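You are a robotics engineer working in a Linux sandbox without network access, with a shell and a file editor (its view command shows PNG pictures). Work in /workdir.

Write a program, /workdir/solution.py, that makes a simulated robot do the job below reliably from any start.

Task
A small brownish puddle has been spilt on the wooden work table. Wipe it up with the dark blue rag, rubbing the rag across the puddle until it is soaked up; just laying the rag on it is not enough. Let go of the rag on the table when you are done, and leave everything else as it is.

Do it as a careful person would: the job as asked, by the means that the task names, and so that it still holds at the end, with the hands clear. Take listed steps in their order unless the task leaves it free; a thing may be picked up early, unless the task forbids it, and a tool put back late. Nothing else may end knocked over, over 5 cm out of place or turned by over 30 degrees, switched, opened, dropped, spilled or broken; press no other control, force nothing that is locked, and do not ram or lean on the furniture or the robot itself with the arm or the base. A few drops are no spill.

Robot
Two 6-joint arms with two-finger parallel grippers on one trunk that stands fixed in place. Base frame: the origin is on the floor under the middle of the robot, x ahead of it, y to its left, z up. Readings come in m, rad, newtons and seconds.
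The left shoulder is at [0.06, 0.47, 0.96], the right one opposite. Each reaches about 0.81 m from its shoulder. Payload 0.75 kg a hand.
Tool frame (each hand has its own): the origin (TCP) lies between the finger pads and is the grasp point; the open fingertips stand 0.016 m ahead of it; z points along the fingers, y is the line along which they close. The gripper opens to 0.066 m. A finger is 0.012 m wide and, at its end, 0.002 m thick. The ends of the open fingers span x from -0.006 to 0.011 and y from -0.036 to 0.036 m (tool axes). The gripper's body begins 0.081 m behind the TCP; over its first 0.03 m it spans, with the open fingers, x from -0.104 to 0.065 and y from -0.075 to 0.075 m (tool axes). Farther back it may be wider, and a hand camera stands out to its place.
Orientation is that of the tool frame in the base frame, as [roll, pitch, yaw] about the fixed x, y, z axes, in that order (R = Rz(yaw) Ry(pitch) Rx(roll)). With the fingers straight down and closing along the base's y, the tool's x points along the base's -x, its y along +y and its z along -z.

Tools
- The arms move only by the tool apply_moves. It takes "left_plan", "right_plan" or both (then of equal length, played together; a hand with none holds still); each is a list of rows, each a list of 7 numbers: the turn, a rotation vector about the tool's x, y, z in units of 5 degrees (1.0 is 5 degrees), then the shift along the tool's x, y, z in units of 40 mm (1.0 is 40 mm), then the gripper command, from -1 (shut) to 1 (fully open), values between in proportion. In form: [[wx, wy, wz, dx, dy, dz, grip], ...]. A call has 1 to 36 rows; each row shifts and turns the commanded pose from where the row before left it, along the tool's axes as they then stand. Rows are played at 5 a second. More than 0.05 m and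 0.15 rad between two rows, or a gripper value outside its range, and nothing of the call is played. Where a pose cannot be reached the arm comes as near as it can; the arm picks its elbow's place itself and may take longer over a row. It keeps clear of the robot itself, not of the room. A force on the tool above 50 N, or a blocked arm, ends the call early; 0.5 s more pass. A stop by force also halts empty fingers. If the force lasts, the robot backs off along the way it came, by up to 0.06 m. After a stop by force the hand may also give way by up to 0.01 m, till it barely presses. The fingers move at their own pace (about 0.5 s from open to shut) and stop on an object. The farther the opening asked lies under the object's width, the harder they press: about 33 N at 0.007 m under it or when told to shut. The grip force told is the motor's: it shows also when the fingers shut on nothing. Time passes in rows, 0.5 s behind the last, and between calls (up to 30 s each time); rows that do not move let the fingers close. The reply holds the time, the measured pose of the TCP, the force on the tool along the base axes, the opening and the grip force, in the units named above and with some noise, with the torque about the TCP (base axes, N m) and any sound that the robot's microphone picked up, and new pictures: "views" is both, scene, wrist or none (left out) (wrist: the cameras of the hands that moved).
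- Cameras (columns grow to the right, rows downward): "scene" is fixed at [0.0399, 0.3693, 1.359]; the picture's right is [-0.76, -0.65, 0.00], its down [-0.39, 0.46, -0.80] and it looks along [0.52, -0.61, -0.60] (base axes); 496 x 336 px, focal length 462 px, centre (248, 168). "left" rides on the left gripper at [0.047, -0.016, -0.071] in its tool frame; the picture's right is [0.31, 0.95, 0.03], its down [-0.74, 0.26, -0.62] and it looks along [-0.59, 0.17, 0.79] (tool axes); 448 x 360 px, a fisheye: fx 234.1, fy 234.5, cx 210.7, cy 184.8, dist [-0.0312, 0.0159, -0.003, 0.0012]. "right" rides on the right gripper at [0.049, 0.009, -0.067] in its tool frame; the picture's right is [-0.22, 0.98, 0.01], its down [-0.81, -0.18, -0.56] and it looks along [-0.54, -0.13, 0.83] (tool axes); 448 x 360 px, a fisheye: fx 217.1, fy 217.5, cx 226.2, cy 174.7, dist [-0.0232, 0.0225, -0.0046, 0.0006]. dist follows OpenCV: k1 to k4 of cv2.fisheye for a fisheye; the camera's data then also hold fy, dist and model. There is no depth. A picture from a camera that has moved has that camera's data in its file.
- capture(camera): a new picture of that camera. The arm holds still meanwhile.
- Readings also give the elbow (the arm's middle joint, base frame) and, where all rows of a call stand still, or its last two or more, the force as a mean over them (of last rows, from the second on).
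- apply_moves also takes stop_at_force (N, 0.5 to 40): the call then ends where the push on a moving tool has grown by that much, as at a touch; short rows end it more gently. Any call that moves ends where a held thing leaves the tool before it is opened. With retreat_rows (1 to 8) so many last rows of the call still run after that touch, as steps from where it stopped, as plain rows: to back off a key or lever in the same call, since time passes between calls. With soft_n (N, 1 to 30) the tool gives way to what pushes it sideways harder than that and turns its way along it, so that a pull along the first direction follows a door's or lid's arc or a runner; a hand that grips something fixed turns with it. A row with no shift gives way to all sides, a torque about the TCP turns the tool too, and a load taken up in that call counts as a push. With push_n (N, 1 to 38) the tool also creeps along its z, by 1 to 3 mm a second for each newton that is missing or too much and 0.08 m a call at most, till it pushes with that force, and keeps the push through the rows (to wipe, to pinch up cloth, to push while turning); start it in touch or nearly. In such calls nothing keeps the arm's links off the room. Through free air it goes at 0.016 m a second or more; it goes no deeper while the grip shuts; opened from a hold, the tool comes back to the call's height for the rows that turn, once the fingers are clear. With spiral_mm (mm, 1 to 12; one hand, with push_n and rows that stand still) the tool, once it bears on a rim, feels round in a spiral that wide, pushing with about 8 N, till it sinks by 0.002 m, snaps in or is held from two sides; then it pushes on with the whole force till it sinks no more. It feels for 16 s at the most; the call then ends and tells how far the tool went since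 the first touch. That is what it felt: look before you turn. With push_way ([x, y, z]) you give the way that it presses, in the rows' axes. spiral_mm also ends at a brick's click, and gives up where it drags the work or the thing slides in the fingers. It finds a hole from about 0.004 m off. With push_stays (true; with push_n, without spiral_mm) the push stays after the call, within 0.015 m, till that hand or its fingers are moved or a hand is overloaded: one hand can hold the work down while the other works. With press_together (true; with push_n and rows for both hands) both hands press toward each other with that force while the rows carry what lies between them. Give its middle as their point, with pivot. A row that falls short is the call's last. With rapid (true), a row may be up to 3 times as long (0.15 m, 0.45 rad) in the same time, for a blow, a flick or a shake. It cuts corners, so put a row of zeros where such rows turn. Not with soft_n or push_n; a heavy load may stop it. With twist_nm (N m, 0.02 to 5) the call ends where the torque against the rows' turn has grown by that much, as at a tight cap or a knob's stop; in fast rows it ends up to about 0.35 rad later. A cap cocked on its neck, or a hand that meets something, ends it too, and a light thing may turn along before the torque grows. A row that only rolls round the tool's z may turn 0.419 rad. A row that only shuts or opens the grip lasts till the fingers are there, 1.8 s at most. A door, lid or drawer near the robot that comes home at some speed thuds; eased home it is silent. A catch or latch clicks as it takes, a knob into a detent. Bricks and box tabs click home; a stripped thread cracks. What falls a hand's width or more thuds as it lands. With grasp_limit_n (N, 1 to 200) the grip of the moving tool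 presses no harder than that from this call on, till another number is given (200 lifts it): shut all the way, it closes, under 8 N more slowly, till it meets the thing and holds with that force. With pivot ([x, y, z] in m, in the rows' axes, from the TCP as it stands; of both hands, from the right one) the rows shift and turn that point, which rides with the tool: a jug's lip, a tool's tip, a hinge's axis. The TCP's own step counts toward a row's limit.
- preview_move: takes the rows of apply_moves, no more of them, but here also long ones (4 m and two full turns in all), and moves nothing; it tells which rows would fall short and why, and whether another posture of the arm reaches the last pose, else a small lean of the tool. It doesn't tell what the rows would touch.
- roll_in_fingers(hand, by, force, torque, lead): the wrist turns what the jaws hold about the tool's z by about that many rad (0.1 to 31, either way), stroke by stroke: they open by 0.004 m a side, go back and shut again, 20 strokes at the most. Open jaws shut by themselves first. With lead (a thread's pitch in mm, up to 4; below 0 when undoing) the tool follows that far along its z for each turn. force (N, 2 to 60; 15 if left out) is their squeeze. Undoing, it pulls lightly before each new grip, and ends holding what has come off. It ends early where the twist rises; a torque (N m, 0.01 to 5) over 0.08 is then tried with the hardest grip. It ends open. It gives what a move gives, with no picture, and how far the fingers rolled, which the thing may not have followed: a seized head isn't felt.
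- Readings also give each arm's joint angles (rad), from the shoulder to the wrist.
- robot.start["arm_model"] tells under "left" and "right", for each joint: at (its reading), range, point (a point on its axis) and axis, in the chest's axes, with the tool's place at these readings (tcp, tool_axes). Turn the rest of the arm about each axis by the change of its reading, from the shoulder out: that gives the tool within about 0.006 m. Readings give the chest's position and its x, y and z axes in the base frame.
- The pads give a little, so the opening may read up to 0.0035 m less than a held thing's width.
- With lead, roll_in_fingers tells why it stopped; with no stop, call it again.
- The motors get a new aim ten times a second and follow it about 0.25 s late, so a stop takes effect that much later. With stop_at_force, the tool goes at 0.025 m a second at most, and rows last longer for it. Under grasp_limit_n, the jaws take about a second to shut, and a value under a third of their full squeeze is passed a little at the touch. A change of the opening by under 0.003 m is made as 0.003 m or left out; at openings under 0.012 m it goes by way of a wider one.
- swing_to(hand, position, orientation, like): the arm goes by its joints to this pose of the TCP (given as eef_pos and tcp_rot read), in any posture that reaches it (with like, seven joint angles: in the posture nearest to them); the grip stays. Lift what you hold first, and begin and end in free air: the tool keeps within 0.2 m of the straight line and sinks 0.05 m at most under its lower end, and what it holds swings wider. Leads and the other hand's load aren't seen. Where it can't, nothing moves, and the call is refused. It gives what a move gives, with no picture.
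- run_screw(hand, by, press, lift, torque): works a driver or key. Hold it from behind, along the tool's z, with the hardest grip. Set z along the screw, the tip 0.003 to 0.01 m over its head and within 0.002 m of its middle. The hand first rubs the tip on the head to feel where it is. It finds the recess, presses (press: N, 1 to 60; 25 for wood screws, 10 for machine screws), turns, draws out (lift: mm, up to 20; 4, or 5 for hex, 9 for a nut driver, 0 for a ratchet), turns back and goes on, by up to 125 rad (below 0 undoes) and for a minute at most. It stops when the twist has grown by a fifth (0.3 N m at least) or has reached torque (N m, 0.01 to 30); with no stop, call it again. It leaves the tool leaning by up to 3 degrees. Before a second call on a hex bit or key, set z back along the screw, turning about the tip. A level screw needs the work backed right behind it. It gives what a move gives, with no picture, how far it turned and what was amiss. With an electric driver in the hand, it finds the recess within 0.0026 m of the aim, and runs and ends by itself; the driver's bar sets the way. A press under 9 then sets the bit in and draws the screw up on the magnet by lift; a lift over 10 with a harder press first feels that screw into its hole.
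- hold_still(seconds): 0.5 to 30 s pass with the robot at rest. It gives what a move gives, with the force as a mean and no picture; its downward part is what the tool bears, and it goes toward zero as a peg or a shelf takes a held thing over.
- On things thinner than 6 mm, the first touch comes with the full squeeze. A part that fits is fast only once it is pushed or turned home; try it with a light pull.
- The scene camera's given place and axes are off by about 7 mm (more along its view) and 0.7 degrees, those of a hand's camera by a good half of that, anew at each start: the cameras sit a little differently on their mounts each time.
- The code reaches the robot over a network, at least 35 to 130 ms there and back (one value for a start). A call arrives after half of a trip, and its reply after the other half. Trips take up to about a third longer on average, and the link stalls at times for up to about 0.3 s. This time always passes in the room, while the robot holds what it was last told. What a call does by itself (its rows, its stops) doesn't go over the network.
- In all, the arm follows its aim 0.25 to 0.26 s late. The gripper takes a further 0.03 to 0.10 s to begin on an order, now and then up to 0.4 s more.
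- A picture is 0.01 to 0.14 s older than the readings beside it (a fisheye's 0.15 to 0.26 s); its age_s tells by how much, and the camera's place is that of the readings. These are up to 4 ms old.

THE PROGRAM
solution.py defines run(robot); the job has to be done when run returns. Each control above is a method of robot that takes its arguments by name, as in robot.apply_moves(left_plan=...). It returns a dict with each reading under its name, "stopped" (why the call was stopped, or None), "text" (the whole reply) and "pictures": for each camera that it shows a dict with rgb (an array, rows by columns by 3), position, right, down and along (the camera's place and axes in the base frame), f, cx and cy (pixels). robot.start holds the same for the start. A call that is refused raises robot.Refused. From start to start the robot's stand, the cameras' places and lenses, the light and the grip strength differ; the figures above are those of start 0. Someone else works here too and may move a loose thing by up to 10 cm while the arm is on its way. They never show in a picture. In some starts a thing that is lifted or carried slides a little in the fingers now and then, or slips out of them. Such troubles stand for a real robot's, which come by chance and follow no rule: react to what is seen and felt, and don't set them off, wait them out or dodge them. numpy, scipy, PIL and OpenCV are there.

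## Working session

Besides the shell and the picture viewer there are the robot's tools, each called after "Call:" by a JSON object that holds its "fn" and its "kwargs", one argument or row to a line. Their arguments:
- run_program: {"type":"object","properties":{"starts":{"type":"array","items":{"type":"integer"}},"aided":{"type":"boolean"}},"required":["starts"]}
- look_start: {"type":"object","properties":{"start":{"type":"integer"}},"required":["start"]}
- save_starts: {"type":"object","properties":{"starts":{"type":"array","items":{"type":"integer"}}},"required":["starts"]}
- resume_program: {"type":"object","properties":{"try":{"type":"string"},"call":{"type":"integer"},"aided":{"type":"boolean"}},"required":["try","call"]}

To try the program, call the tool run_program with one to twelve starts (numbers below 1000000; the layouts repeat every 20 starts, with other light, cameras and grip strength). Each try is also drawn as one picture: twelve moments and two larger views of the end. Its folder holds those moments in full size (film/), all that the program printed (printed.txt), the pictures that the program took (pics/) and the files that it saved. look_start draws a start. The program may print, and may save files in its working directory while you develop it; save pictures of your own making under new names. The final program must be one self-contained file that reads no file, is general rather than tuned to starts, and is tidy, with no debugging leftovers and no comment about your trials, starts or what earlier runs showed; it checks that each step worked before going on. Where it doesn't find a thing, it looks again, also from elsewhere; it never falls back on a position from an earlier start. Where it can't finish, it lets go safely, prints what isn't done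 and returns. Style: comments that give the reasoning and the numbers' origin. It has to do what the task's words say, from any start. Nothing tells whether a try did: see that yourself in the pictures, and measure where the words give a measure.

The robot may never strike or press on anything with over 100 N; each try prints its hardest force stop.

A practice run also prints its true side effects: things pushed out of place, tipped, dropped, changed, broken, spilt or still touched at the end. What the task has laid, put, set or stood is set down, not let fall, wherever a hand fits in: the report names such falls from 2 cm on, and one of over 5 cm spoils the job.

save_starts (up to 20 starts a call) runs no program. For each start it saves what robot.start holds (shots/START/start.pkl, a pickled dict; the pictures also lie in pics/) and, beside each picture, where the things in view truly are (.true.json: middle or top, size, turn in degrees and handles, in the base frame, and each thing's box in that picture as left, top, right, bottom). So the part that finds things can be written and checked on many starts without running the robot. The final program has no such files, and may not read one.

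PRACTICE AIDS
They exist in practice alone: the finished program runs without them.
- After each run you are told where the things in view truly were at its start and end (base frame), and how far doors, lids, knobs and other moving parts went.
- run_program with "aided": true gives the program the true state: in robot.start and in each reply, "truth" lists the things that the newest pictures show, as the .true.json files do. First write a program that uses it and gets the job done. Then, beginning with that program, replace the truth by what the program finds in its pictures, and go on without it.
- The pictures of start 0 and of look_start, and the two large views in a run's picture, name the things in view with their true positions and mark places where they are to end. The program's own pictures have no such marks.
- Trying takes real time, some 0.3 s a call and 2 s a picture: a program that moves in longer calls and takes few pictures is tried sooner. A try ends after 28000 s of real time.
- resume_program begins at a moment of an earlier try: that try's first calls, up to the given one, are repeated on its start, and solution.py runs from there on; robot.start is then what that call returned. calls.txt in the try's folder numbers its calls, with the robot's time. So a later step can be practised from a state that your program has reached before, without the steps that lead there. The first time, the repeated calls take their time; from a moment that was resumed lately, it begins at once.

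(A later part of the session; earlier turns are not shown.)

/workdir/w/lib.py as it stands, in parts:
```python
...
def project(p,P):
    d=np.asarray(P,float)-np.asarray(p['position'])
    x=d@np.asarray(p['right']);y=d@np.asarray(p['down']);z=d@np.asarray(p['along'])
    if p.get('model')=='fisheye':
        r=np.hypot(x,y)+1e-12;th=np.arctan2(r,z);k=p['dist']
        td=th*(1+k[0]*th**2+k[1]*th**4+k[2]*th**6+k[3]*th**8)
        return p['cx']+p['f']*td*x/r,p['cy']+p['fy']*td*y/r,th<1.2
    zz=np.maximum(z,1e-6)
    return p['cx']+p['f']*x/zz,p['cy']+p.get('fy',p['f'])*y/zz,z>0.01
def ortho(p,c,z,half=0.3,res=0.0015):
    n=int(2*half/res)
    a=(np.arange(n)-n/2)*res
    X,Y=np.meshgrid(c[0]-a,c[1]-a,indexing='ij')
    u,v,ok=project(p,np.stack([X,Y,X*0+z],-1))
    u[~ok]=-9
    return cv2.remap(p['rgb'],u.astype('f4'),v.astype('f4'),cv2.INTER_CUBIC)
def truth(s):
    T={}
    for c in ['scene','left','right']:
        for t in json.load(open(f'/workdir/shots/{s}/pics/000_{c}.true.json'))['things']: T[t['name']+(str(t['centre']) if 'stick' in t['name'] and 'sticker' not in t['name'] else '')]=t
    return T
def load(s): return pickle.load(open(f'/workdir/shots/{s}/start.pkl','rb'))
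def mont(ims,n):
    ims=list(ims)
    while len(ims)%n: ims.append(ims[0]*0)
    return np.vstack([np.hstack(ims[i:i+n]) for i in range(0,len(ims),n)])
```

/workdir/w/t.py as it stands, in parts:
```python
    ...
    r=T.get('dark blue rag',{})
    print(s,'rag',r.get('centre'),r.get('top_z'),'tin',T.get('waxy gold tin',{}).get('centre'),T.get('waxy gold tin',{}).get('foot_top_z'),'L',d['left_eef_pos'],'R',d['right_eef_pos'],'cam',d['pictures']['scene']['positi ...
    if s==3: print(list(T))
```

Call:
{"fn": "run_program", "kwargs": {
  "starts": [8,3],
  "aided": true
}}

```text
start 8: the program ran to its end; ended at 54 s after 28 calls; force stops 0; side effects: none; picture: runs/003_start8/film.png
truly, at the start (base frame, m): dark blue rag middle [0.475, -0.101, 0.74], its own corners [[0.383, -0.045, 0.736], [0.429, -0.026, 0.737], [0.57, -0.101, 0.736], [0.544, -0.056, 0.736]], 55% lying open; white paper serviette middle [0.51, 0.311, 0.735], its own corners [[0.44, 0.339, 0.733], [0.448, 0.346, 0.734], [0.572, 0.353, 0.734], [0.563, 0.359, 0.734]], 53% lying open; wick sticker middle [0.559, 0.233, 0.734], turned -94.0 degrees; scale unit key middle [0.458, 0.395, 0.755], slid to -0.0 (shut 0.0, open 0.001); scale tare key middle [0.456, 0.415, 0.755], slid to -0.0 (shut 0.0, open 0.001); wooden craft stick middle [0.652, 0.169, 0.791], turned -134.0 degrees; scale power key middle [0.455, 0.435, 0.755], slid to -0.0 (shut 0.0, open 0.001); wooden craft stick middle [0.671, 0.247, 0.795], turned -145.0 degrees; wooden craft stick middle [0.679, 0.217, 0.793], turned 142.0 degrees; waxy gold tin middle [0.668, -0.145, 0.753], turned -88.0 degrees; wooden craft stick middle [0.701, 0.165, 0.794], turned -138.0 degrees; purple wax bowl middle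 [0.68, 0.198, 0.762], turned -22.0 degrees; white kitchen scale middle [0.532, 0.456, 0.75], turned -86.0 degrees; probe thermometer middle [0.664, 0.016, 0.74], turned 87.0 degrees; teal gas lighter middle [0.7, 0.079, 0.738], turned -98.0 degrees; gold tin lid middle [0.742, -0.061, 0.773], turned -92.0 degrees
truly, at the end (base frame, m): dark blue rag middle [0.472, -0.109, 0.75], its own corners [[0.431, -0.028, 0.736], [0.434, -0.036, 0.764], [0.541, -0.136, 0.735], [0.47, -0.091, 0.736]], 36% lying open; wooden craft stick middle [0.652, 0.169, 0.791], turned -134.0 degrees; wick sticker middle [0.559, 0.233, 0.734], turned -94.0 degrees; white paper serviette middle [0.51, 0.311, 0.735], its own corners [[0.44, 0.339, 0.733], [0.448, 0.346, 0.734], [0.572, 0.353, 0.734], [0.563, 0.359, 0.734]], 53% lying open; probe thermometer middle [0.664, 0.016, 0.74], turned 87.0 degrees; wooden craft stick middle [0.679, 0.217, 0.793], turned 142.0 degrees; wooden craft stick middle [0.701, 0.165, 0.794], turned -138.0 degrees; wooden craft stick middle [0.671, 0.247, 0.795], turned -145.0 degrees; purple wax bowl middle [0.68, 0.198, 0.762], turned -22.0 degrees; teal gas lighter middle [0.7, 0.079, 0.738], turned -98.0 degrees; probe sheath middle [0.664, -0.044, 0.74], turned 91.0 degrees; scale unit key middle [0.458, 0.395, 0.755], slid to -0.0 (shut 0.0, open 0.001); copper tin lid middle [0.705, 0.0, 0.741], turned -92.0 degrees; scale tare key middle [0.456, 0.415, 0.755], slid to -0.0 (shut 0.0, open 0.001); black tin lid middle [0.764, 0.087, 0.739], turned -92.0 degrees; gold tin lid middle [0.742, -0.061, 0.773], turned -92.0 degrees
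truly, parts that move: scale unit key slides from 0 (shut) to 1 (open) mm: -0 at the start, -0 to -0 on the way, -0 at the end; scale tare key slides from 0 (shut) to 1 (open) mm: -0 at the start, -0 to -0 on the way, -0 at the end; scale power key slides from 0 (shut) to 1 (open) mm: -0 at the start, -0 to -0 on the way, -0 at the end; thermometer unit key slides from 0 (shut) to 1 (open) mm: -0 at the start, -0 to -0 on the way, -0 at the end; thermometer power key slides from 0 (shut) to 1 (open) mm: -0 at the start, -0 to -0 on the way, -0 at the end; lighter button slides from 0 (shut) to 4 (open) mm: -0 at the start, -0 to -0 on the way, -0 at the end
 F [-6.3, 7.9, 17.6] w 0.0559 0.1 None
     [0.482, -0.111, 0.74] 0.752 0.55
shut t 20.4 cmd [ 0.4708 -0.0961  0.7587] pos [0.4682, -0.0997, 0.7585] [-3.138, 0.611, 2.199] F [-3.3, 3.0, 12.8] w 0.0084 22.8 None
     [0.482, -0.109, 0.743] 0.764 0.42
lift t 21.9 cmd [ 0.4682 -0.0997  0.8285] pos [0.4602, -0.0876, 0.7718] [-3.141, 0.519, 2.196] F [15.1, -20.6, -9.4] w 0.008 21.5 None
     [0.473, -0.095, 0.748] 0.779 0.41
drag t 24.7 cmd [0.48   0.084  0.7718] pos [0.4811, 0.0818, 0.7745] [-3.129, 0.522, 2.201] F [13.9, -12.5, -7.9] w 0.008 21.9 None
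     [0.489, 0.066, 0.749] 0.781 0.4
back t 27.4 cmd [ 0.463  -0.085   0.7718] pos [0.4678, -0.0872, 0.7923] [3.14, 0.55, 2.197] F [-18.4, 25.9, 3.5] w 0.008 21.9 None
     [0.483, -0.09, 0.759] 0.799 0.32
drag t 30.2 cmd [0.48   0.084  0.7718] pos [0.4746, 0.081, 0.7645] [-3.133, 0.541, 2.197] F [12.2, -12.3, -4.3] w 0.008 22.0 None
down t 31.4 cmd [0.48  0.084 0.758] pos [0.4795, 0.0854, 0.7649] [-3.133, 0.546, 2.196] F [-7.4, 3.0, 4.7] w 0.008 21.7 None
press t 33.7 cmd [0.4795 0.0854 0.7649] pos [0.4828, 0.0847, 0.7622] [-3.138, 0.561, 2.195] F [-11.4, 8.8, 11.5] w 0.008 21.3 None
rub t 38.5 cmd [0.48   0.044  0.7622] pos [0.4914, 0.0497, 0.7595] [3.133, 0.581, 2.204] F [-11.1, 14.0, 12.8] w 0.008 22.6 None
     [0.501, 0.039, 0.745] 0.766 0.36
up t 40.1 cmd [0.4914 0.0497 0.8095] pos [0.4809, 0.0487, 0.7762] [-3.138, 0.527, 2.201] F [11.7, -9.4, -9.3] w 0.008 21.8 None
back t 42.4 cmd [ 0.463 -0.085  0.783] pos [0.4649, -0.0864, 0.8039] [3.138, 0.548, 2.197] F [-17.8, 26.8, 2.6] w 0.008 22.3 None
     [0.478, -0.093, 0.768] 0.81 0.28
high t 44.4 cmd [ 0.463 -0.085  0.903] pos [0.4601, -0.0801, 0.8729] [3.138, 0.506, 2.195] F [-1.3, 1.8, -9.0] w 0.008 21.9 None
     [0.472, -0.088, 0.836] 0.881 0.25
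low t 46.6 cmd [ 0.463 -0.085  0.763] pos [0.4666, -0.0909, 0.7932] [3.138, 0.541, 2.197] F [-17.0, 22.8, 5.0] w 0.008 21.9 None
low t 47.9 cmd [ 0.463 -0.085  0.763] pos [0.4662, -0.0905, 0.7701] [3.138, 0.56, 2.198] F [4.8, -5.3, 5.8] w 0.008 21.2 None
     [0.479, -0.102, 0.749] 0.775 0.32
open t 49.7 cmd [ 0.4662 -0.0905  0.7701] pos [0.466, -0.0896, 0.7673] [3.136, 0.555, 2.196] F [-0.5, 2.1, 4.6] w 0.0661 0.0 None
high t 51.6 cmd [ 0.463 -0.085  0.853] pos [0.4589, -0.0801, 0.8184] [3.136, 0.506, 2.197] F [0.4, -0.1, -7.4] w 0.0661 0.1 None
look t 54.0 cmd [0.4505 0.1111 0.903 ] pos [0.4513, 0.1088, 0.9093] [-3.128, 0.024, 2.393] F [16.2, -15.9, -0.3] w 0.0661 0.1 None
     [0.472, -0.109, 0.75] 0.776 0.36

start 3: the program ran to its end; ended at 53 s after 27 calls; force stops 0; side effects: none; picture: runs/003_start3/film.png
truly, at the start (base frame, m): dark blue rag middle [0.482, -0.828, 0.756], its own corners [[0.395, -0.766, 0.751], [0.442, -0.751, 0.752], [0.578, -0.835, 0.751], [0.554, -0.788, 0.751]], 55% lying open; scale unit key middle [0.502, -0.332, 0.771], slid to -0.0 (shut 0.0, open 0.001); scale tare key middle [0.502, -0.312, 0.771], slid to -0.0 (shut 0.0, open 0.001); white paper serviette middle [0.548, -0.42, 0.751], its own corners [[0.48, -0.387, 0.749], [0.488, -0.38, 0.749], [0.613, -0.382, 0.75], [0.604, -0.376, 0.75]], 53% lying open; white kitchen scale middle [0.58, -0.277, 0.766], turned -90.0 degrees; wooden craft stick middle [0.678, -0.572, 0.807], turned -138.0 degrees; wooden craft stick middle [0.704, -0.495, 0.81], turned -149.0 degrees; wooden craft stick middle [0.709, -0.526, 0.808], turned 138.0 degrees; wick sticker middle [0.685, -0.456, 0.749], turned -146.0 degrees; purple wax bowl middle [0.709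, -0.545, 0.778], turned -26.0 degrees; crumpled tissue middle [0.559, 0.009, 0.761]; wooden craft stick middle [0.728, -0.579, 0.81], turned -142.0 degrees; probe thermometer middle [0.679, -0.725, 0.756], turned 83.0 degrees; teal gas lighter middle [0.72, -0.665, 0.754], turned -102.0 degrees
truly, at the end (base frame, m): dark blue rag middle [0.481, -0.833, 0.764], its own corners [[0.48, -0.781, 0.751], [0.466, -0.762, 0.751], [0.558, -0.842, 0.751], [0.501, -0.833, 0.752]], 35% lying open; wooden craft stick middle [0.678, -0.572, 0.807], turned -138.0 degrees; white paper serviette middle [0.548, -0.42, 0.751], its own corners [[0.48, -0.387, 0.749], [0.488, -0.38, 0.749], [0.613, -0.382, 0.75], [0.604, -0.376, 0.75]], 53% lying open; probe thermometer middle [0.679, -0.725, 0.756], turned 83.0 degrees; wooden craft stick middle [0.709, -0.526, 0.808], turned 138.0 degrees; wooden craft stick middle [0.728, -0.579, 0.81], turned -142.0 degrees; wooden craft stick middle [0.704, -0.495, 0.81], turned -149.0 degrees; purple wax bowl middle [0.709, -0.545, 0.778], turned -26.0 degrees; lighter button middle [0.707, -0.697, 0.754], slid to -0.0 (shut 0.0, open 0.004); probe sheath middle [0.675, -0.785, 0.756], turned 87.0 degrees; teal gas lighter middle [0.72, -0.665, 0.754], turned -102.0 degrees; scale unit key middle [0.502, -0.332, 0.771], slid to -0.0 (shut 0.0, open 0.001); copper tin lid middle [0.719, -0.744, 0.757], turned -96.0 degrees; scale tare key middle [0.502, -0.312, 0.771], slid to -0.0 (shut 0.0, open 0.001); gold tin lid middle [0.752, -0.808, 0.788], turned -96.0 degrees; black tin lid middle [0.784, -0.662, 0.755], turned -96.0 degrees
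truly, parts that move: scale unit key slides from 0 (shut) to 1 (open) mm: -0 at the start, -0 to -0 on the way, -0 at the end; scale tare key slides from 0 (shut) to 1 (open) mm: -0 at the start, -0 to -0 on the way, -0 at the end; thermometer unit key slides from 0 (shut) to 1 (open) mm: -0 at the start, -0 to -0 on the way, -0 at the end; lighter button slides from 0 (shut) to 4 (open) mm: -0 at the start, -0 to -0 on the way, -0 at the end; thermometer power key slides from 0 (shut) to 1 (open) mm: -0 at the start, -0 to -0 on the way, -0 at the end
86, -0.832, 0.755] 0.769 0.55
shut t 18.2 cmd [ 0.4881 -0.8349  0.7708] pos [0.4883, -0.8402, 0.7704] [-3.134, 0.045, 2.433] F [-9.3, 7.4, 19.3] w 0.0085 24.7 None
     [0.488, -0.836, 0.758] 0.777 0.41
lift t 19.8 cmd [ 0.4883 -0.8402  0.8404] pos [0.4772, -0.8283, 0.7894] [-3.138, -0.044, 2.433] F [-1.3, 0.5, -7.9] w 0.0081 23.5 None
     [0.476, -0.824, 0.767] 0.795 0.38
drag t 22.7 cmd [ 0.487  -0.643   0.7894] pos [0.4894, -0.6473, 0.7966] [-3.126, -0.028, 2.433] F [17.5, -7.2, -6.2] w 0.0081 23.5 None
     [0.486, -0.648, 0.773] 0.803 0.31
back t 25.7 cmd [ 0.482  -0.828   0.7894] pos [0.4851, -0.8252, 0.8042] [-3.136, -0.002, 2.433] F [-19.3, 16.6, 1.1] w 0.0081 23.6 None
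     [0.491, -0.815, 0.778] 0.809 0.27
drag t 28.7 cmd [ 0.487  -0.643   0.7894] pos [0.4835, -0.6475, 0.7793] [-3.126, -0.023, 2.433] F [16.7, -9.0, -5.0] w 0.0081 22.9 None
down t 29.8 cmd [ 0.487 -0.643  0.774] pos [0.4864, -0.643, 0.779] [-3.128, -0.018, 2.431] F [0.1, -1.3, -1.0] w 0.0081 23.2 None
press t 32.2 cmd [ 0.4864 -0.643   0.779 ] pos [0.492, -0.6437, 0.7749] [-3.136, 0.009, 2.435] F [-3.6, 0.1, 10.7] w 0.0081 23.3 None
rub t 36.9 cmd [ 0.487  -0.683   0.7749] pos [0.4913, -0.6741, 0.7731] [3.138, 0.014, 2.44] F [-13.0, 10.6, 9.5] w 0.0081 23.3 None
     [0.496, -0.665, 0.761] 0.781 0.32
up t 38.5 cmd [ 0.4913 -0.6741  0.8231] pos [0.482, -0.6755, 0.7986] [-3.128, -0.035, 2.435] F [-0.3, 1.0, -8.5] w 0.0081 23.5 None
back t 41.0 cmd [ 0.482 -0.828  0.799] pos [0.4874, -0.8309, 0.8173] [-3.136, -0.002, 2.433] F [-20.2, 17.5, -0.1] w 0.0081 22.7 None
     [0.493, -0.824, 0.787] 0.822 0.26
high t 43.2 cmd [ 0.482 -0.828  0.919] pos [0.48, -0.8284, 0.8953] [-3.136, -0.042, 2.433] F [-1.3, 2.1, -9.1] w 0.0081 23.5 None
     [0.485, -0.823, 0.864] 0.9 0.24
low t 45.4 cmd [ 0.482 -0.828  0.779] pos [0.4886, -0.835, 0.8061] [-3.136, 0.006, 2.433] F [3.8, -3.3, 5.6] w 0.0081 23.4 None
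low t 46.8 cmd [ 0.482 -0.828  0.779] pos [0.4814, -0.8278, 0.7772] [-3.137, 0.004, 2.435] F [11.5, -9.4, 4.5] w 0.0081 23.4 None
     [0.486, -0.826, 0.762] 0.785 0.28
open t 48.5 cmd [ 0.4814 -0.8278  0.7772] pos [0.4826, -0.8262, 0.7771] [-3.141, 0.004, 2.435] F [2.8, -2.8, 2.6] w 0.0659 0.0 None
high t 50.5 cmd [ 0.482 -0.828  0.869] pos [0.478, -0.8246, 0.8441] [3.142, -0.044, 2.434] F [-2.2, 2.4, -8.1] w 0.0659 0.1 None
look t 53.0 cmd [ 0.4499 -0.628   0.919 ] pos [0.4504, -0.6312, 0.9259] [-3.124, 0.016, 2.756] F [16.6, -7.8, 0.9] w 0.0659 0.0 None
     [0.481, -0.833, 0.764] 0.787 0.35
```

```bash
cd /workdir; head -22 runs/003_start8/printed.txt | cut -c1-200; cat > w/rp.py <<'E'
import sys,glob,cv2,os
from lib import mont
r,cam=sys.argv[1],sys.argv[2]
sc=float(sys.argv[3]) if len(sys.argv)>3 else 1
fs=sorted(f for f in glob.glob(f'/workdir/runs/{r}/pics/*.png') if any(c in os.path.basename(f) for c in cam.split(',')))
ims=[]
for f in fs:
    im=cv2.resize(cv2.imread(f),(int(448*sc),int(336*sc)),interpolation=cv2.INTER_AREA);cv2.putText(im,os.path.basename(f),(5,20),0,0.5,(0,255,0),1);ims.append(im)
cv2.imwrite('/workdir/w/rp.png',mont(ims,int(4/sc)))
E
cd w; python3 rp.py 003_start8 scene,left 0.8
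```

```text
park t 2.2 cmd [ 0.33 -0.42  1.03] pos [0.3312, -0.4164, 1.028] [-3.138, -0.014, -3.14] F [12.6, 2.9, 2.7] w 0.0661 0.1 None
look t 4.5 cmd [0.4505 0.1111 0.903 ] pos [0.451, 0.1125, 0.9059] [3.14, 0.002, 2.4] F [-14.8, 13.8, -2.8] w 0.0661 0.1 None
     [0.475, -0.101, 0.74] 0.753 0.55
tilt 31 zt 0.733
above t 7.1 cmd [ 0.463 -0.085  0.803] pos [0.4627, -0.0834, 0.8017] [3.142, 0.529, 2.201] F [-16.3, 22.3, 5.0] w 0.0559 0.0 None
above t 8.2 cmd [ 0.463 -0.085  0.783] pos [0.4653, -0.0877, 0.7863] [3.138, 0.553, 2.194] F [-1.0, 0.0, 4.6] w 0.0559 0.0 None
     [0.475, -0.101, 0.74] 0.753 0.55
down t 9.4 cmd [ 0.4653 -0.0877  0.7783] pos [0.4652, -0.0874, 0.7777] [3.138, 0.552, 2.194] F [-4.3, 5.3, 6.0] w 0.0559 0.0 None
down t 10.6 cmd [ 0.4652 -0.0874  0.7697] pos [0.4642, -0.0861, 0.7662] [3.138, 0.543, 2.194] F [-14.3, 19.9, 5.5] w 0.0559 0.0 None
down t 11.8 cmd [ 0.4642 -0.0861  0.7582] pos [0.4644, -0.0865, 0.7611] [3.138, 0.548, 2.194] F [-14.5, 20.9, 6.5] w 0.0559 0.2 None
down t 12.9 cmd [ 0.4644 -0.0865  0.7531] pos [0.466, -0.0888, 0.7597] [3.138, 0.56, 2.194] F [-15.0, 21.8, 10.6] w 0.0559 0.0 None
down t 14.1 cmd [ 0.466  -0.0888  0.7517] pos [0.4681, -0.0922, 0.7592] [3.14, 0.574, 2.196] F [-14.0, 19.4, 13.9] w 0.0559 0.1 None
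down t 15.3 cmd [ 0.4681 -0.0922  0.7512] pos [0.4696, -0.0945, 0.7587] [3.142, 0.586, 2.197] F [-12.7, 17.8, 15.7] w 0.0559 0.0 None
down t 16.4 cmd [ 0.4696 -0.0945  0.7507] pos [0.4708, -0.0961, 0.7587] [3.142, 0.6, 2.198] F [-6.0, 8.3, 17.6] w 0.0559 0.0 None
pic t 17.6 cmd [ 0.4708 -0.0961  0.7587] pos [0.4708, -0.0961, 0.7587] [3.142, 0.6, 2.198] F [-6.3, 7.9, 17.6] w 0.0559 0.1 None
     [0.482, -0.111, 0.74] 0.752 0.55
shut t 20.4 cmd [ 0.4708 -0.0961  0.7587] pos [0.4682, -0.0997, 0.7585] [-3.138, 0.611, 2.199] F [-3.3, 3.0, 12.8] w 0.0084 22.8 None
     [0.482, -0.109, 0.743] 0.764 0.42
lift t 21.9 cmd [ 0.4682 -0.0997  0.8285] pos [0.4602, -0.0876, 0.7718] [-3.141, 0.519, 2.196] F [15.1, -20.6, -9.4] w 0.008 21.5 None
     [0.473, -0.095, 0.748] 0.779 0.41
drag t 24.7 cmd [0.48   0.084  0.7718] pos [0.4811, 0.0818, 0.7745] [-3.129, 0.522, 2.201] F [13.9, -12.5, -7.9] w 0.008 21.9 None
     [0.489, 0.066, 0.749] 0.781 0.4
```

View /workdir/w/rp.png

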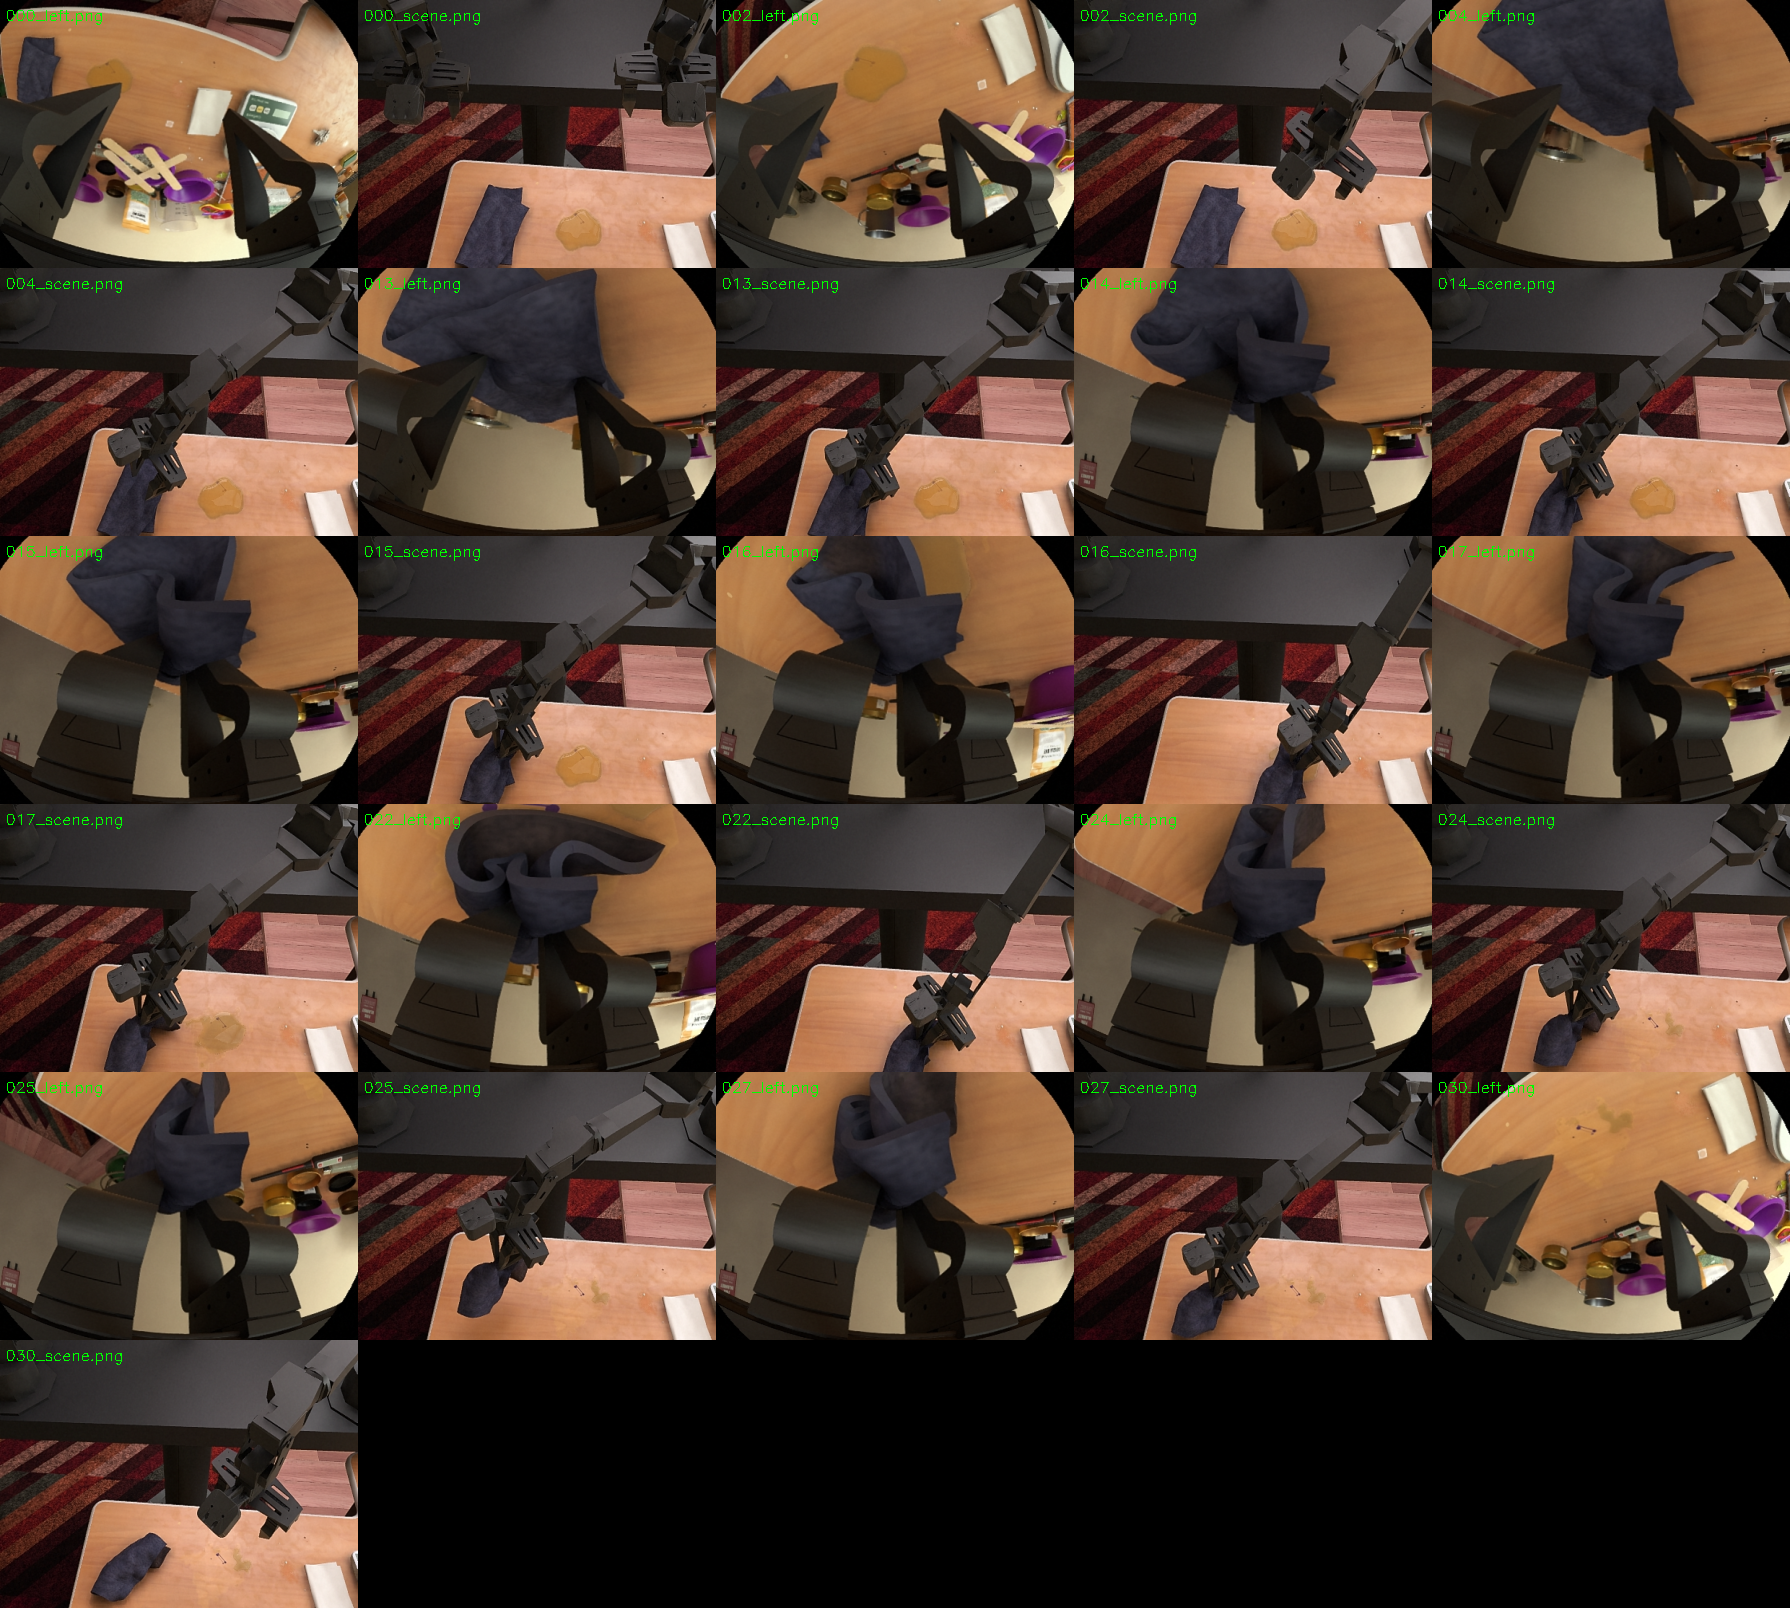

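```bash
cd /workdir/w; ls ../runs/003_start3/pics | grep png | tr '\n' ' '; cat >> lib.py <<'E'
def pic(path):
    p=json.load(open(path[:-4]+'.json'));p['rgb']=cv2.imread(path)[:,:,::-1].copy();return p
E
cat > c.py <<'E'
from lib import *
import glob
ims=[]
for r,h,c,z in [('003_start8','left',(0.47,0.085),0.733),('003_start3','right',(0.485,-0.64),0.749)]:
    for cam in [h,'scene']:
        fs=sorted(glob.glob(f'/workdir/runs/{r}/pics/*{cam}.png'))
        for f in [fs[1],fs[-1]]:
            ims.append(ortho(pic(f),c,z,0.15,0.0007)[:,:,::-1])
cv2.imwrite('o.png',mont(ims,4))
E
python3 c.py
```

```text
000_left.png 000_right.png 000_scene.png 001_right.png 001_scene.png 003_right.png 003_scene.png 012_right.png 012_scene.png 013_right.png 013_scene.png 014_right.png 014_scene.png 015_right.png 015_scene.png 016_right.png 016_scene.png 021_right.png 021_scene.png 023_right.png 023_scene.png 024_right.png 024_scene.png 026_right.png 026_scene.png 029_right.png 029_scene.png 
```

View /workdir/w/o.png

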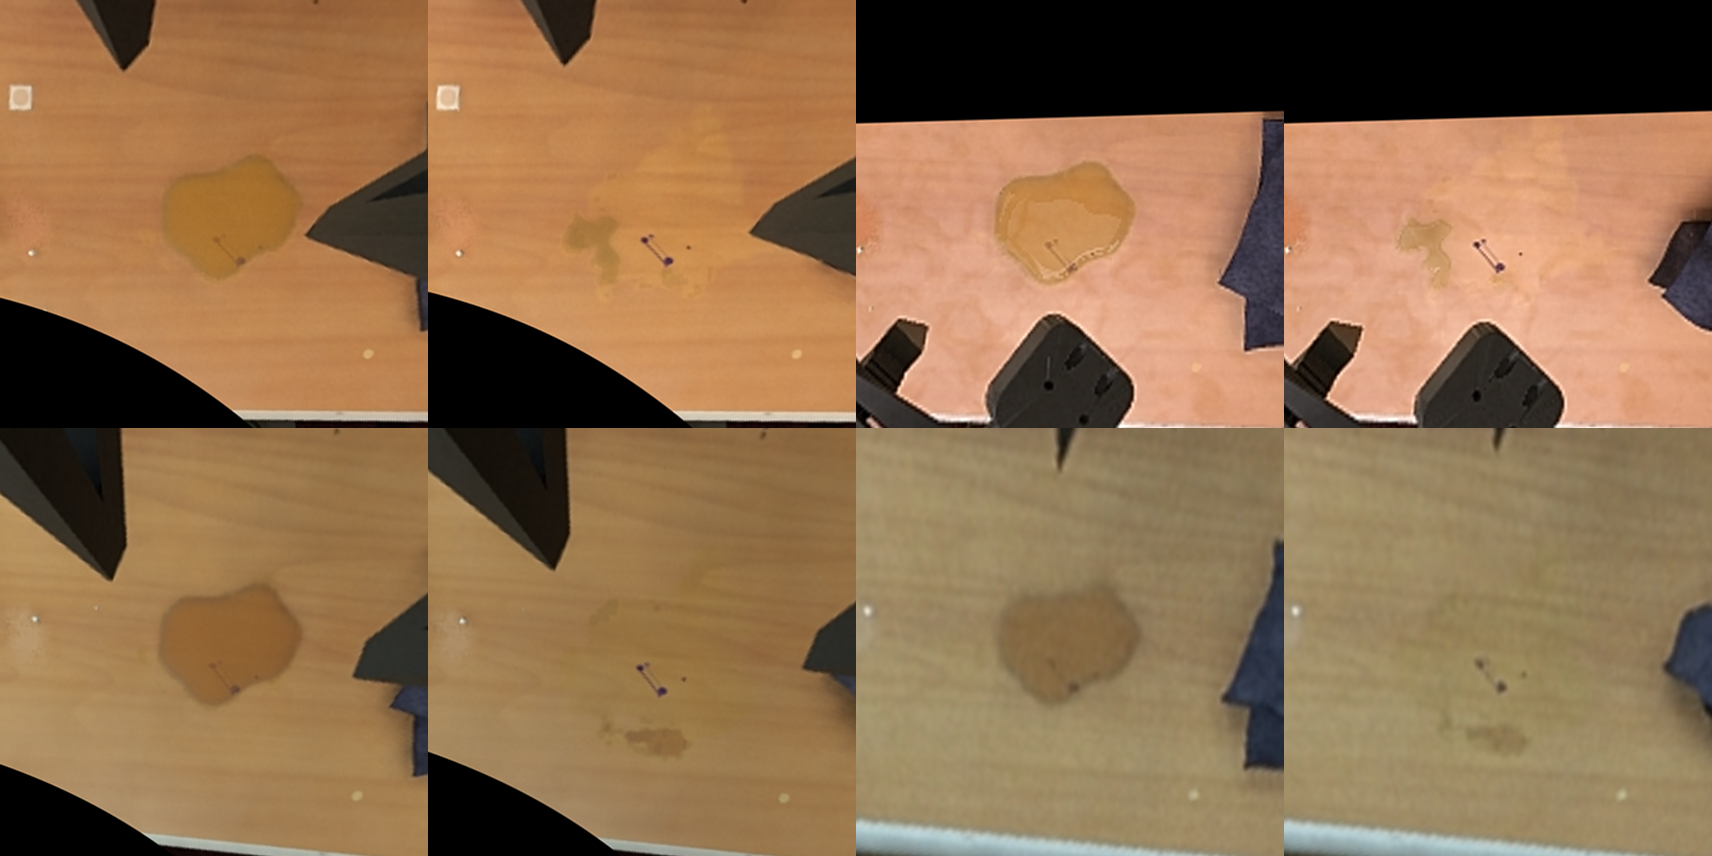

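Call:
{"fn": "save_starts", "kwargs": {
  "starts": [20,21,22,23,24,25,26,27,28,29,30,31,32,33,34,35,36,37,38,39]
}}

```text
shots/20: start.pkl, pics/000_scene.true.json, pics/000_right.true.json, pics/000_left.true.json
shots/21: start.pkl, pics/000_scene.true.json, pics/000_right.true.json, pics/000_left.true.json
shots/22: start.pkl, pics/000_scene.true.json, pics/000_right.true.json, pics/000_left.true.json
shots/23: start.pkl, pics/000_scene.true.json, pics/000_right.true.json, pics/000_left.true.json
shots/24: start.pkl, pics/000_scene.true.json, pics/000_right.true.json, pics/000_left.true.json
shots/25: start.pkl, pics/000_scene.true.json, pics/000_right.true.json, pics/000_left.true.json
shots/26: start.pkl, pics/000_scene.true.json, pics/000_right.true.json, pics/000_left.true.json
shots/27: start.pkl, pics/000_scene.true.json, pics/000_right.true.json, pics/000_left.true.json
shots/28: start.pkl, pics/000_scene.true.json, pics/000_right.true.json, pics/000_left.true.json
shots/29: start.pkl, pics/000_scene.true.json, pics/000_right.true.json, pics/000_left.true.json
shots/30: start.pkl, pics/000_scene.true.json, pics/000_right.true.json, pics/000_left.true.json
shots/31: start.pkl, pics/000_scene.true.json, pics/000_right.true.json, pics/000_left.true.json
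shots/32: start.pkl, pics/000_scene.true.json, pics/000_right.true.json, pics/000_left.true.json
shots/33: start.pkl, pics/000_scene.true.json, pics/000_right.true.json, pics/000_left.true.json
shots/34: start.pkl, pics/000_scene.true.json, pics/000_right.true.json, pics/000_left.true.json
shots/35: start.pkl, pics/000_scene.true.json, pics/000_right.true.json, pics/000_left.true.json
shots/36: start.pkl, pics/000_scene.true.json, pics/000_right.true.json, pics/000_left.true.json
shots/37: start.pkl, pics/000_scene.true.json, pics/000_right.true.json, pics/000_left.true.json
shots/38: start.pkl, pics/000_scene.true.json, pics/000_right.true.json, pics/000_left.true.json
shots/39: start.pkl, pics/000_scene.true.json, pics/000_right.true.json, pics/000_left.true.json
```

Call:
{"fn": "save_starts", "kwargs": {
  "starts": [40,41,42,43,44,45,46,47,48,49,50,51,52,53,54,55,56,57,58,59]
}}

```text
shots/40: start.pkl, pics/000_scene.true.json, pics/000_right.true.json, pics/000_left.true.json
shots/41: start.pkl, pics/000_scene.true.json, pics/000_right.true.json, pics/000_left.true.json
shots/42: start.pkl, pics/000_scene.true.json, pics/000_right.true.json, pics/000_left.true.json
shots/43: start.pkl, pics/000_scene.true.json, pics/000_right.true.json, pics/000_left.true.json
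shots/44: start.pkl, pics/000_scene.true.json, pics/000_right.true.json, pics/000_left.true.json
shots/45: start.pkl, pics/000_scene.true.json, pics/000_right.true.json, pics/000_left.true.json
shots/46: start.pkl, pics/000_scene.true.json, pics/000_right.true.json, pics/000_left.true.json
shots/47: start.pkl, pics/000_scene.true.json, pics/000_right.true.json, pics/000_left.true.json
shots/48: start.pkl, pics/000_scene.true.json, pics/000_right.true.json, pics/000_left.true.json
shots/49: start.pkl, pics/000_scene.true.json, pics/000_right.true.json, pics/000_left.true.json
shots/50: start.pkl, pics/000_scene.true.json, pics/000_right.true.json, pics/000_left.true.json
shots/51: start.pkl, pics/000_scene.true.json, pics/000_right.true.json, pics/000_left.true.json
shots/52: start.pkl, pics/000_scene.true.json, pics/000_right.true.json, pics/000_left.true.json
shots/53: start.pkl, pics/000_scene.true.json, pics/000_right.true.json, pics/000_left.true.json
shots/54: start.pkl, pics/000_scene.true.json, pics/000_right.true.json, pics/000_left.true.json
shots/55: start.pkl, pics/000_scene.true.json, pics/000_right.true.json, pics/000_left.true.json
shots/56: start.pkl, pics/000_scene.true.json, pics/000_right.true.json, pics/000_left.true.json
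shots/57: start.pkl, pics/000_scene.true.json, pics/000_right.true.json, pics/000_left.true.json
shots/58: start.pkl, pics/000_scene.true.json, pics/000_right.true.json, pics/000_left.true.json
shots/59: start.pkl, pics/000_scene.true.json, pics/000_right.true.json, pics/000_left.true.json
```

Call:
{"fn": "save_starts", "kwargs": {
  "starts": [60,61,62,63,64,65,66,67,68,69,70,71,72,73,74,75,76,77,78,79]
}}

```text
shots/60: start.pkl, pics/000_scene.true.json, pics/000_right.true.json, pics/000_left.true.json
shots/61: start.pkl, pics/000_scene.true.json, pics/000_right.true.json, pics/000_left.true.json
shots/62: start.pkl, pics/000_scene.true.json, pics/000_right.true.json, pics/000_left.true.json
shots/63: start.pkl, pics/000_scene.true.json, pics/000_right.true.json, pics/000_left.true.json
shots/64: start.pkl, pics/000_scene.true.json, pics/000_right.true.json, pics/000_left.true.json
shots/65: start.pkl, pics/000_scene.true.json, pics/000_right.true.json, pics/000_left.true.json
shots/66: start.pkl, pics/000_scene.true.json, pics/000_right.true.json, pics/000_left.true.json
shots/67: start.pkl, pics/000_scene.true.json, pics/000_right.true.json, pics/000_left.true.json
shots/68: start.pkl, pics/000_scene.true.json, pics/000_right.true.json, pics/000_left.true.json
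shots/69: start.pkl, pics/000_scene.true.json, pics/000_right.true.json, pics/000_left.true.json
shots/70: start.pkl, pics/000_scene.true.json, pics/000_right.true.json, pics/000_left.true.json
shots/71: start.pkl, pics/000_scene.true.json, pics/000_right.true.json, pics/000_left.true.json
shots/72: start.pkl, pics/000_scene.true.json, pics/000_right.true.json, pics/000_left.true.json
shots/73: start.pkl, pics/000_scene.true.json, pics/000_right.true.json, pics/000_left.true.json
shots/74: start.pkl, pics/000_scene.true.json, pics/000_right.true.json, pics/000_left.true.json
shots/75: start.pkl, pics/000_scene.true.json, pics/000_right.true.json, pics/000_left.true.json
shots/76: start.pkl, pics/000_scene.true.json, pics/000_right.true.json, pics/000_left.true.json
shots/77: start.pkl, pics/000_scene.true.json, pics/000_right.true.json, pics/000_left.true.json
shots/78: start.pkl, pics/000_scene.true.json, pics/000_right.true.json, pics/000_left.true.json
shots/79: start.pkl, pics/000_scene.true.json, pics/000_right.true.json, pics/000_left.true.json
```

```bash
cd /workdir/w; cat > t2.py <<'E'
from lib import *
for l in [0,1,3,8]:
  for s in range(l,80,20):
    d=load(s);T=truth(s)
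    print(s,*[T.get(k,{}).get('centre') for k in ['dark blue rag','waxy gold tin','wick sticker']],d['pictures']['scene']['position'],d['right_eef_pos'])
ims=[]
for s in range(20,60):
    d=load(s);T=truth(s);r=T['dark blue rag']['centre']
    c=(r[0]+0.0,r[1]+0.12)
    im=ortho(d['pictures']['right'],c,r[2]-0.007,0.24,0.002)[:,:,::-1].copy()
    for q in T['dark blue rag']['corners']:
        cv2.circle(im,(int(120-(q[1]-c[1])/.002),int(120-(q[0]-c[0])/.002)),2,(0,255,0),-1)
    cv2.putText(im,str(s),(5,20),0,0.7,(0,255,0),2)
    ims.append(im)
cv2.imwrite('/workdir/w/o.png',mont(ims,8))
E
python3 t2.py
```

```text
0 [0.475, -0.115, 0.744] [0.622, -0.147, 0.758] [0.582, 0.209, 0.738] [0.0399 0.3693 1.359 ] [0.3684, -0.1989, 0.994]
20 [0.475, -0.115, 0.744] [0.622, -0.147, 0.758] [0.582, 0.209, 0.738] [ 0.825  -0.2693  1.2909] [0.3845, -0.1645, 0.9685]
40 [0.475, -0.115, 0.744] [0.622, -0.147, 0.758] [0.582, 0.209, 0.738] [0.7543 0.5878 1.5779] [0.3647, -0.2053, 1.0324]
60 [0.475, -0.115, 0.744] [0.622, -0.147, 0.758] [0.582, 0.209, 0.738] [ 0.6991 -0.2215  1.4326] [0.3594, -0.2143, 1.0113]
1 [0.46, -0.132, 0.748] [0.612, -0.107, 0.762] None [0.6983 0.3233 1.3589] [0.3821, -0.1696, 0.9908]
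21 [0.46, -0.132, 0.748] [0.612, -0.107, 0.762] [0.657, 0.247, 0.742] [-0.0268 -0.3927  1.3167] [0.3841, -0.1647, 0.9853]
41 [0.46, -0.132, 0.748] [0.612, -0.107, 0.762] None [ 0.7815 -0.2856  1.3288] [0.3218, -0.1482, 1.0289]
61 [0.46, -0.132, 0.748] [0.612, -0.107, 0.762] [0.657, 0.247, 0.742] [0.8483 0.1894 1.2685] [0.4769, -0.267, 0.9406]
3 [0.482, -0.828, 0.756] None [0.685, -0.456, 0.749] [-0.2455 -0.7069  1.4718] [0.3895, -0.4532, 0.9674]
23 [0.482, -0.828, 0.756] None [0.685, -0.456, 0.749] [0.6351 0.2362 1.4022] [0.3114, -0.4762, 0.9905]
43 [0.482, -0.828, 0.756] None None [ 0.7228 -0.9366  1.552 ] [0.3409, -0.4723, 0.9797]
63 [0.482, -0.828, 0.756] None None [-0.35   -0.6215  1.3522] [0.3082, -0.4651, 1.0038]
8 [0.475, -0.101, 0.74] [0.668, -0.145, 0.753] [0.559, 0.233, 0.734] [0.7586 0.0089 1.4146] [0.3638, -0.2051, 0.9545]
28 [0.475, -0.101, 0.74] [0.668, -0.145, 0.753] [0.559, 0.233, 0.734] [ 0.7462 -0.2305  1.3873] [0.3284, -0.1308, 0.9861]
48 [0.475, -0.101, 0.74] None [0.559, 0.233, 0.734] [0.7878 0.2455 1.3144] [0.3653, -0.2032, 1.0319]
68 [0.475, -0.101, 0.74] [0.668, -0.144, 0.753] [0.559, 0.233, 0.734] [0.0733 0.3632 1.3782] [0.3751, -0.1833, 0.9752]
```

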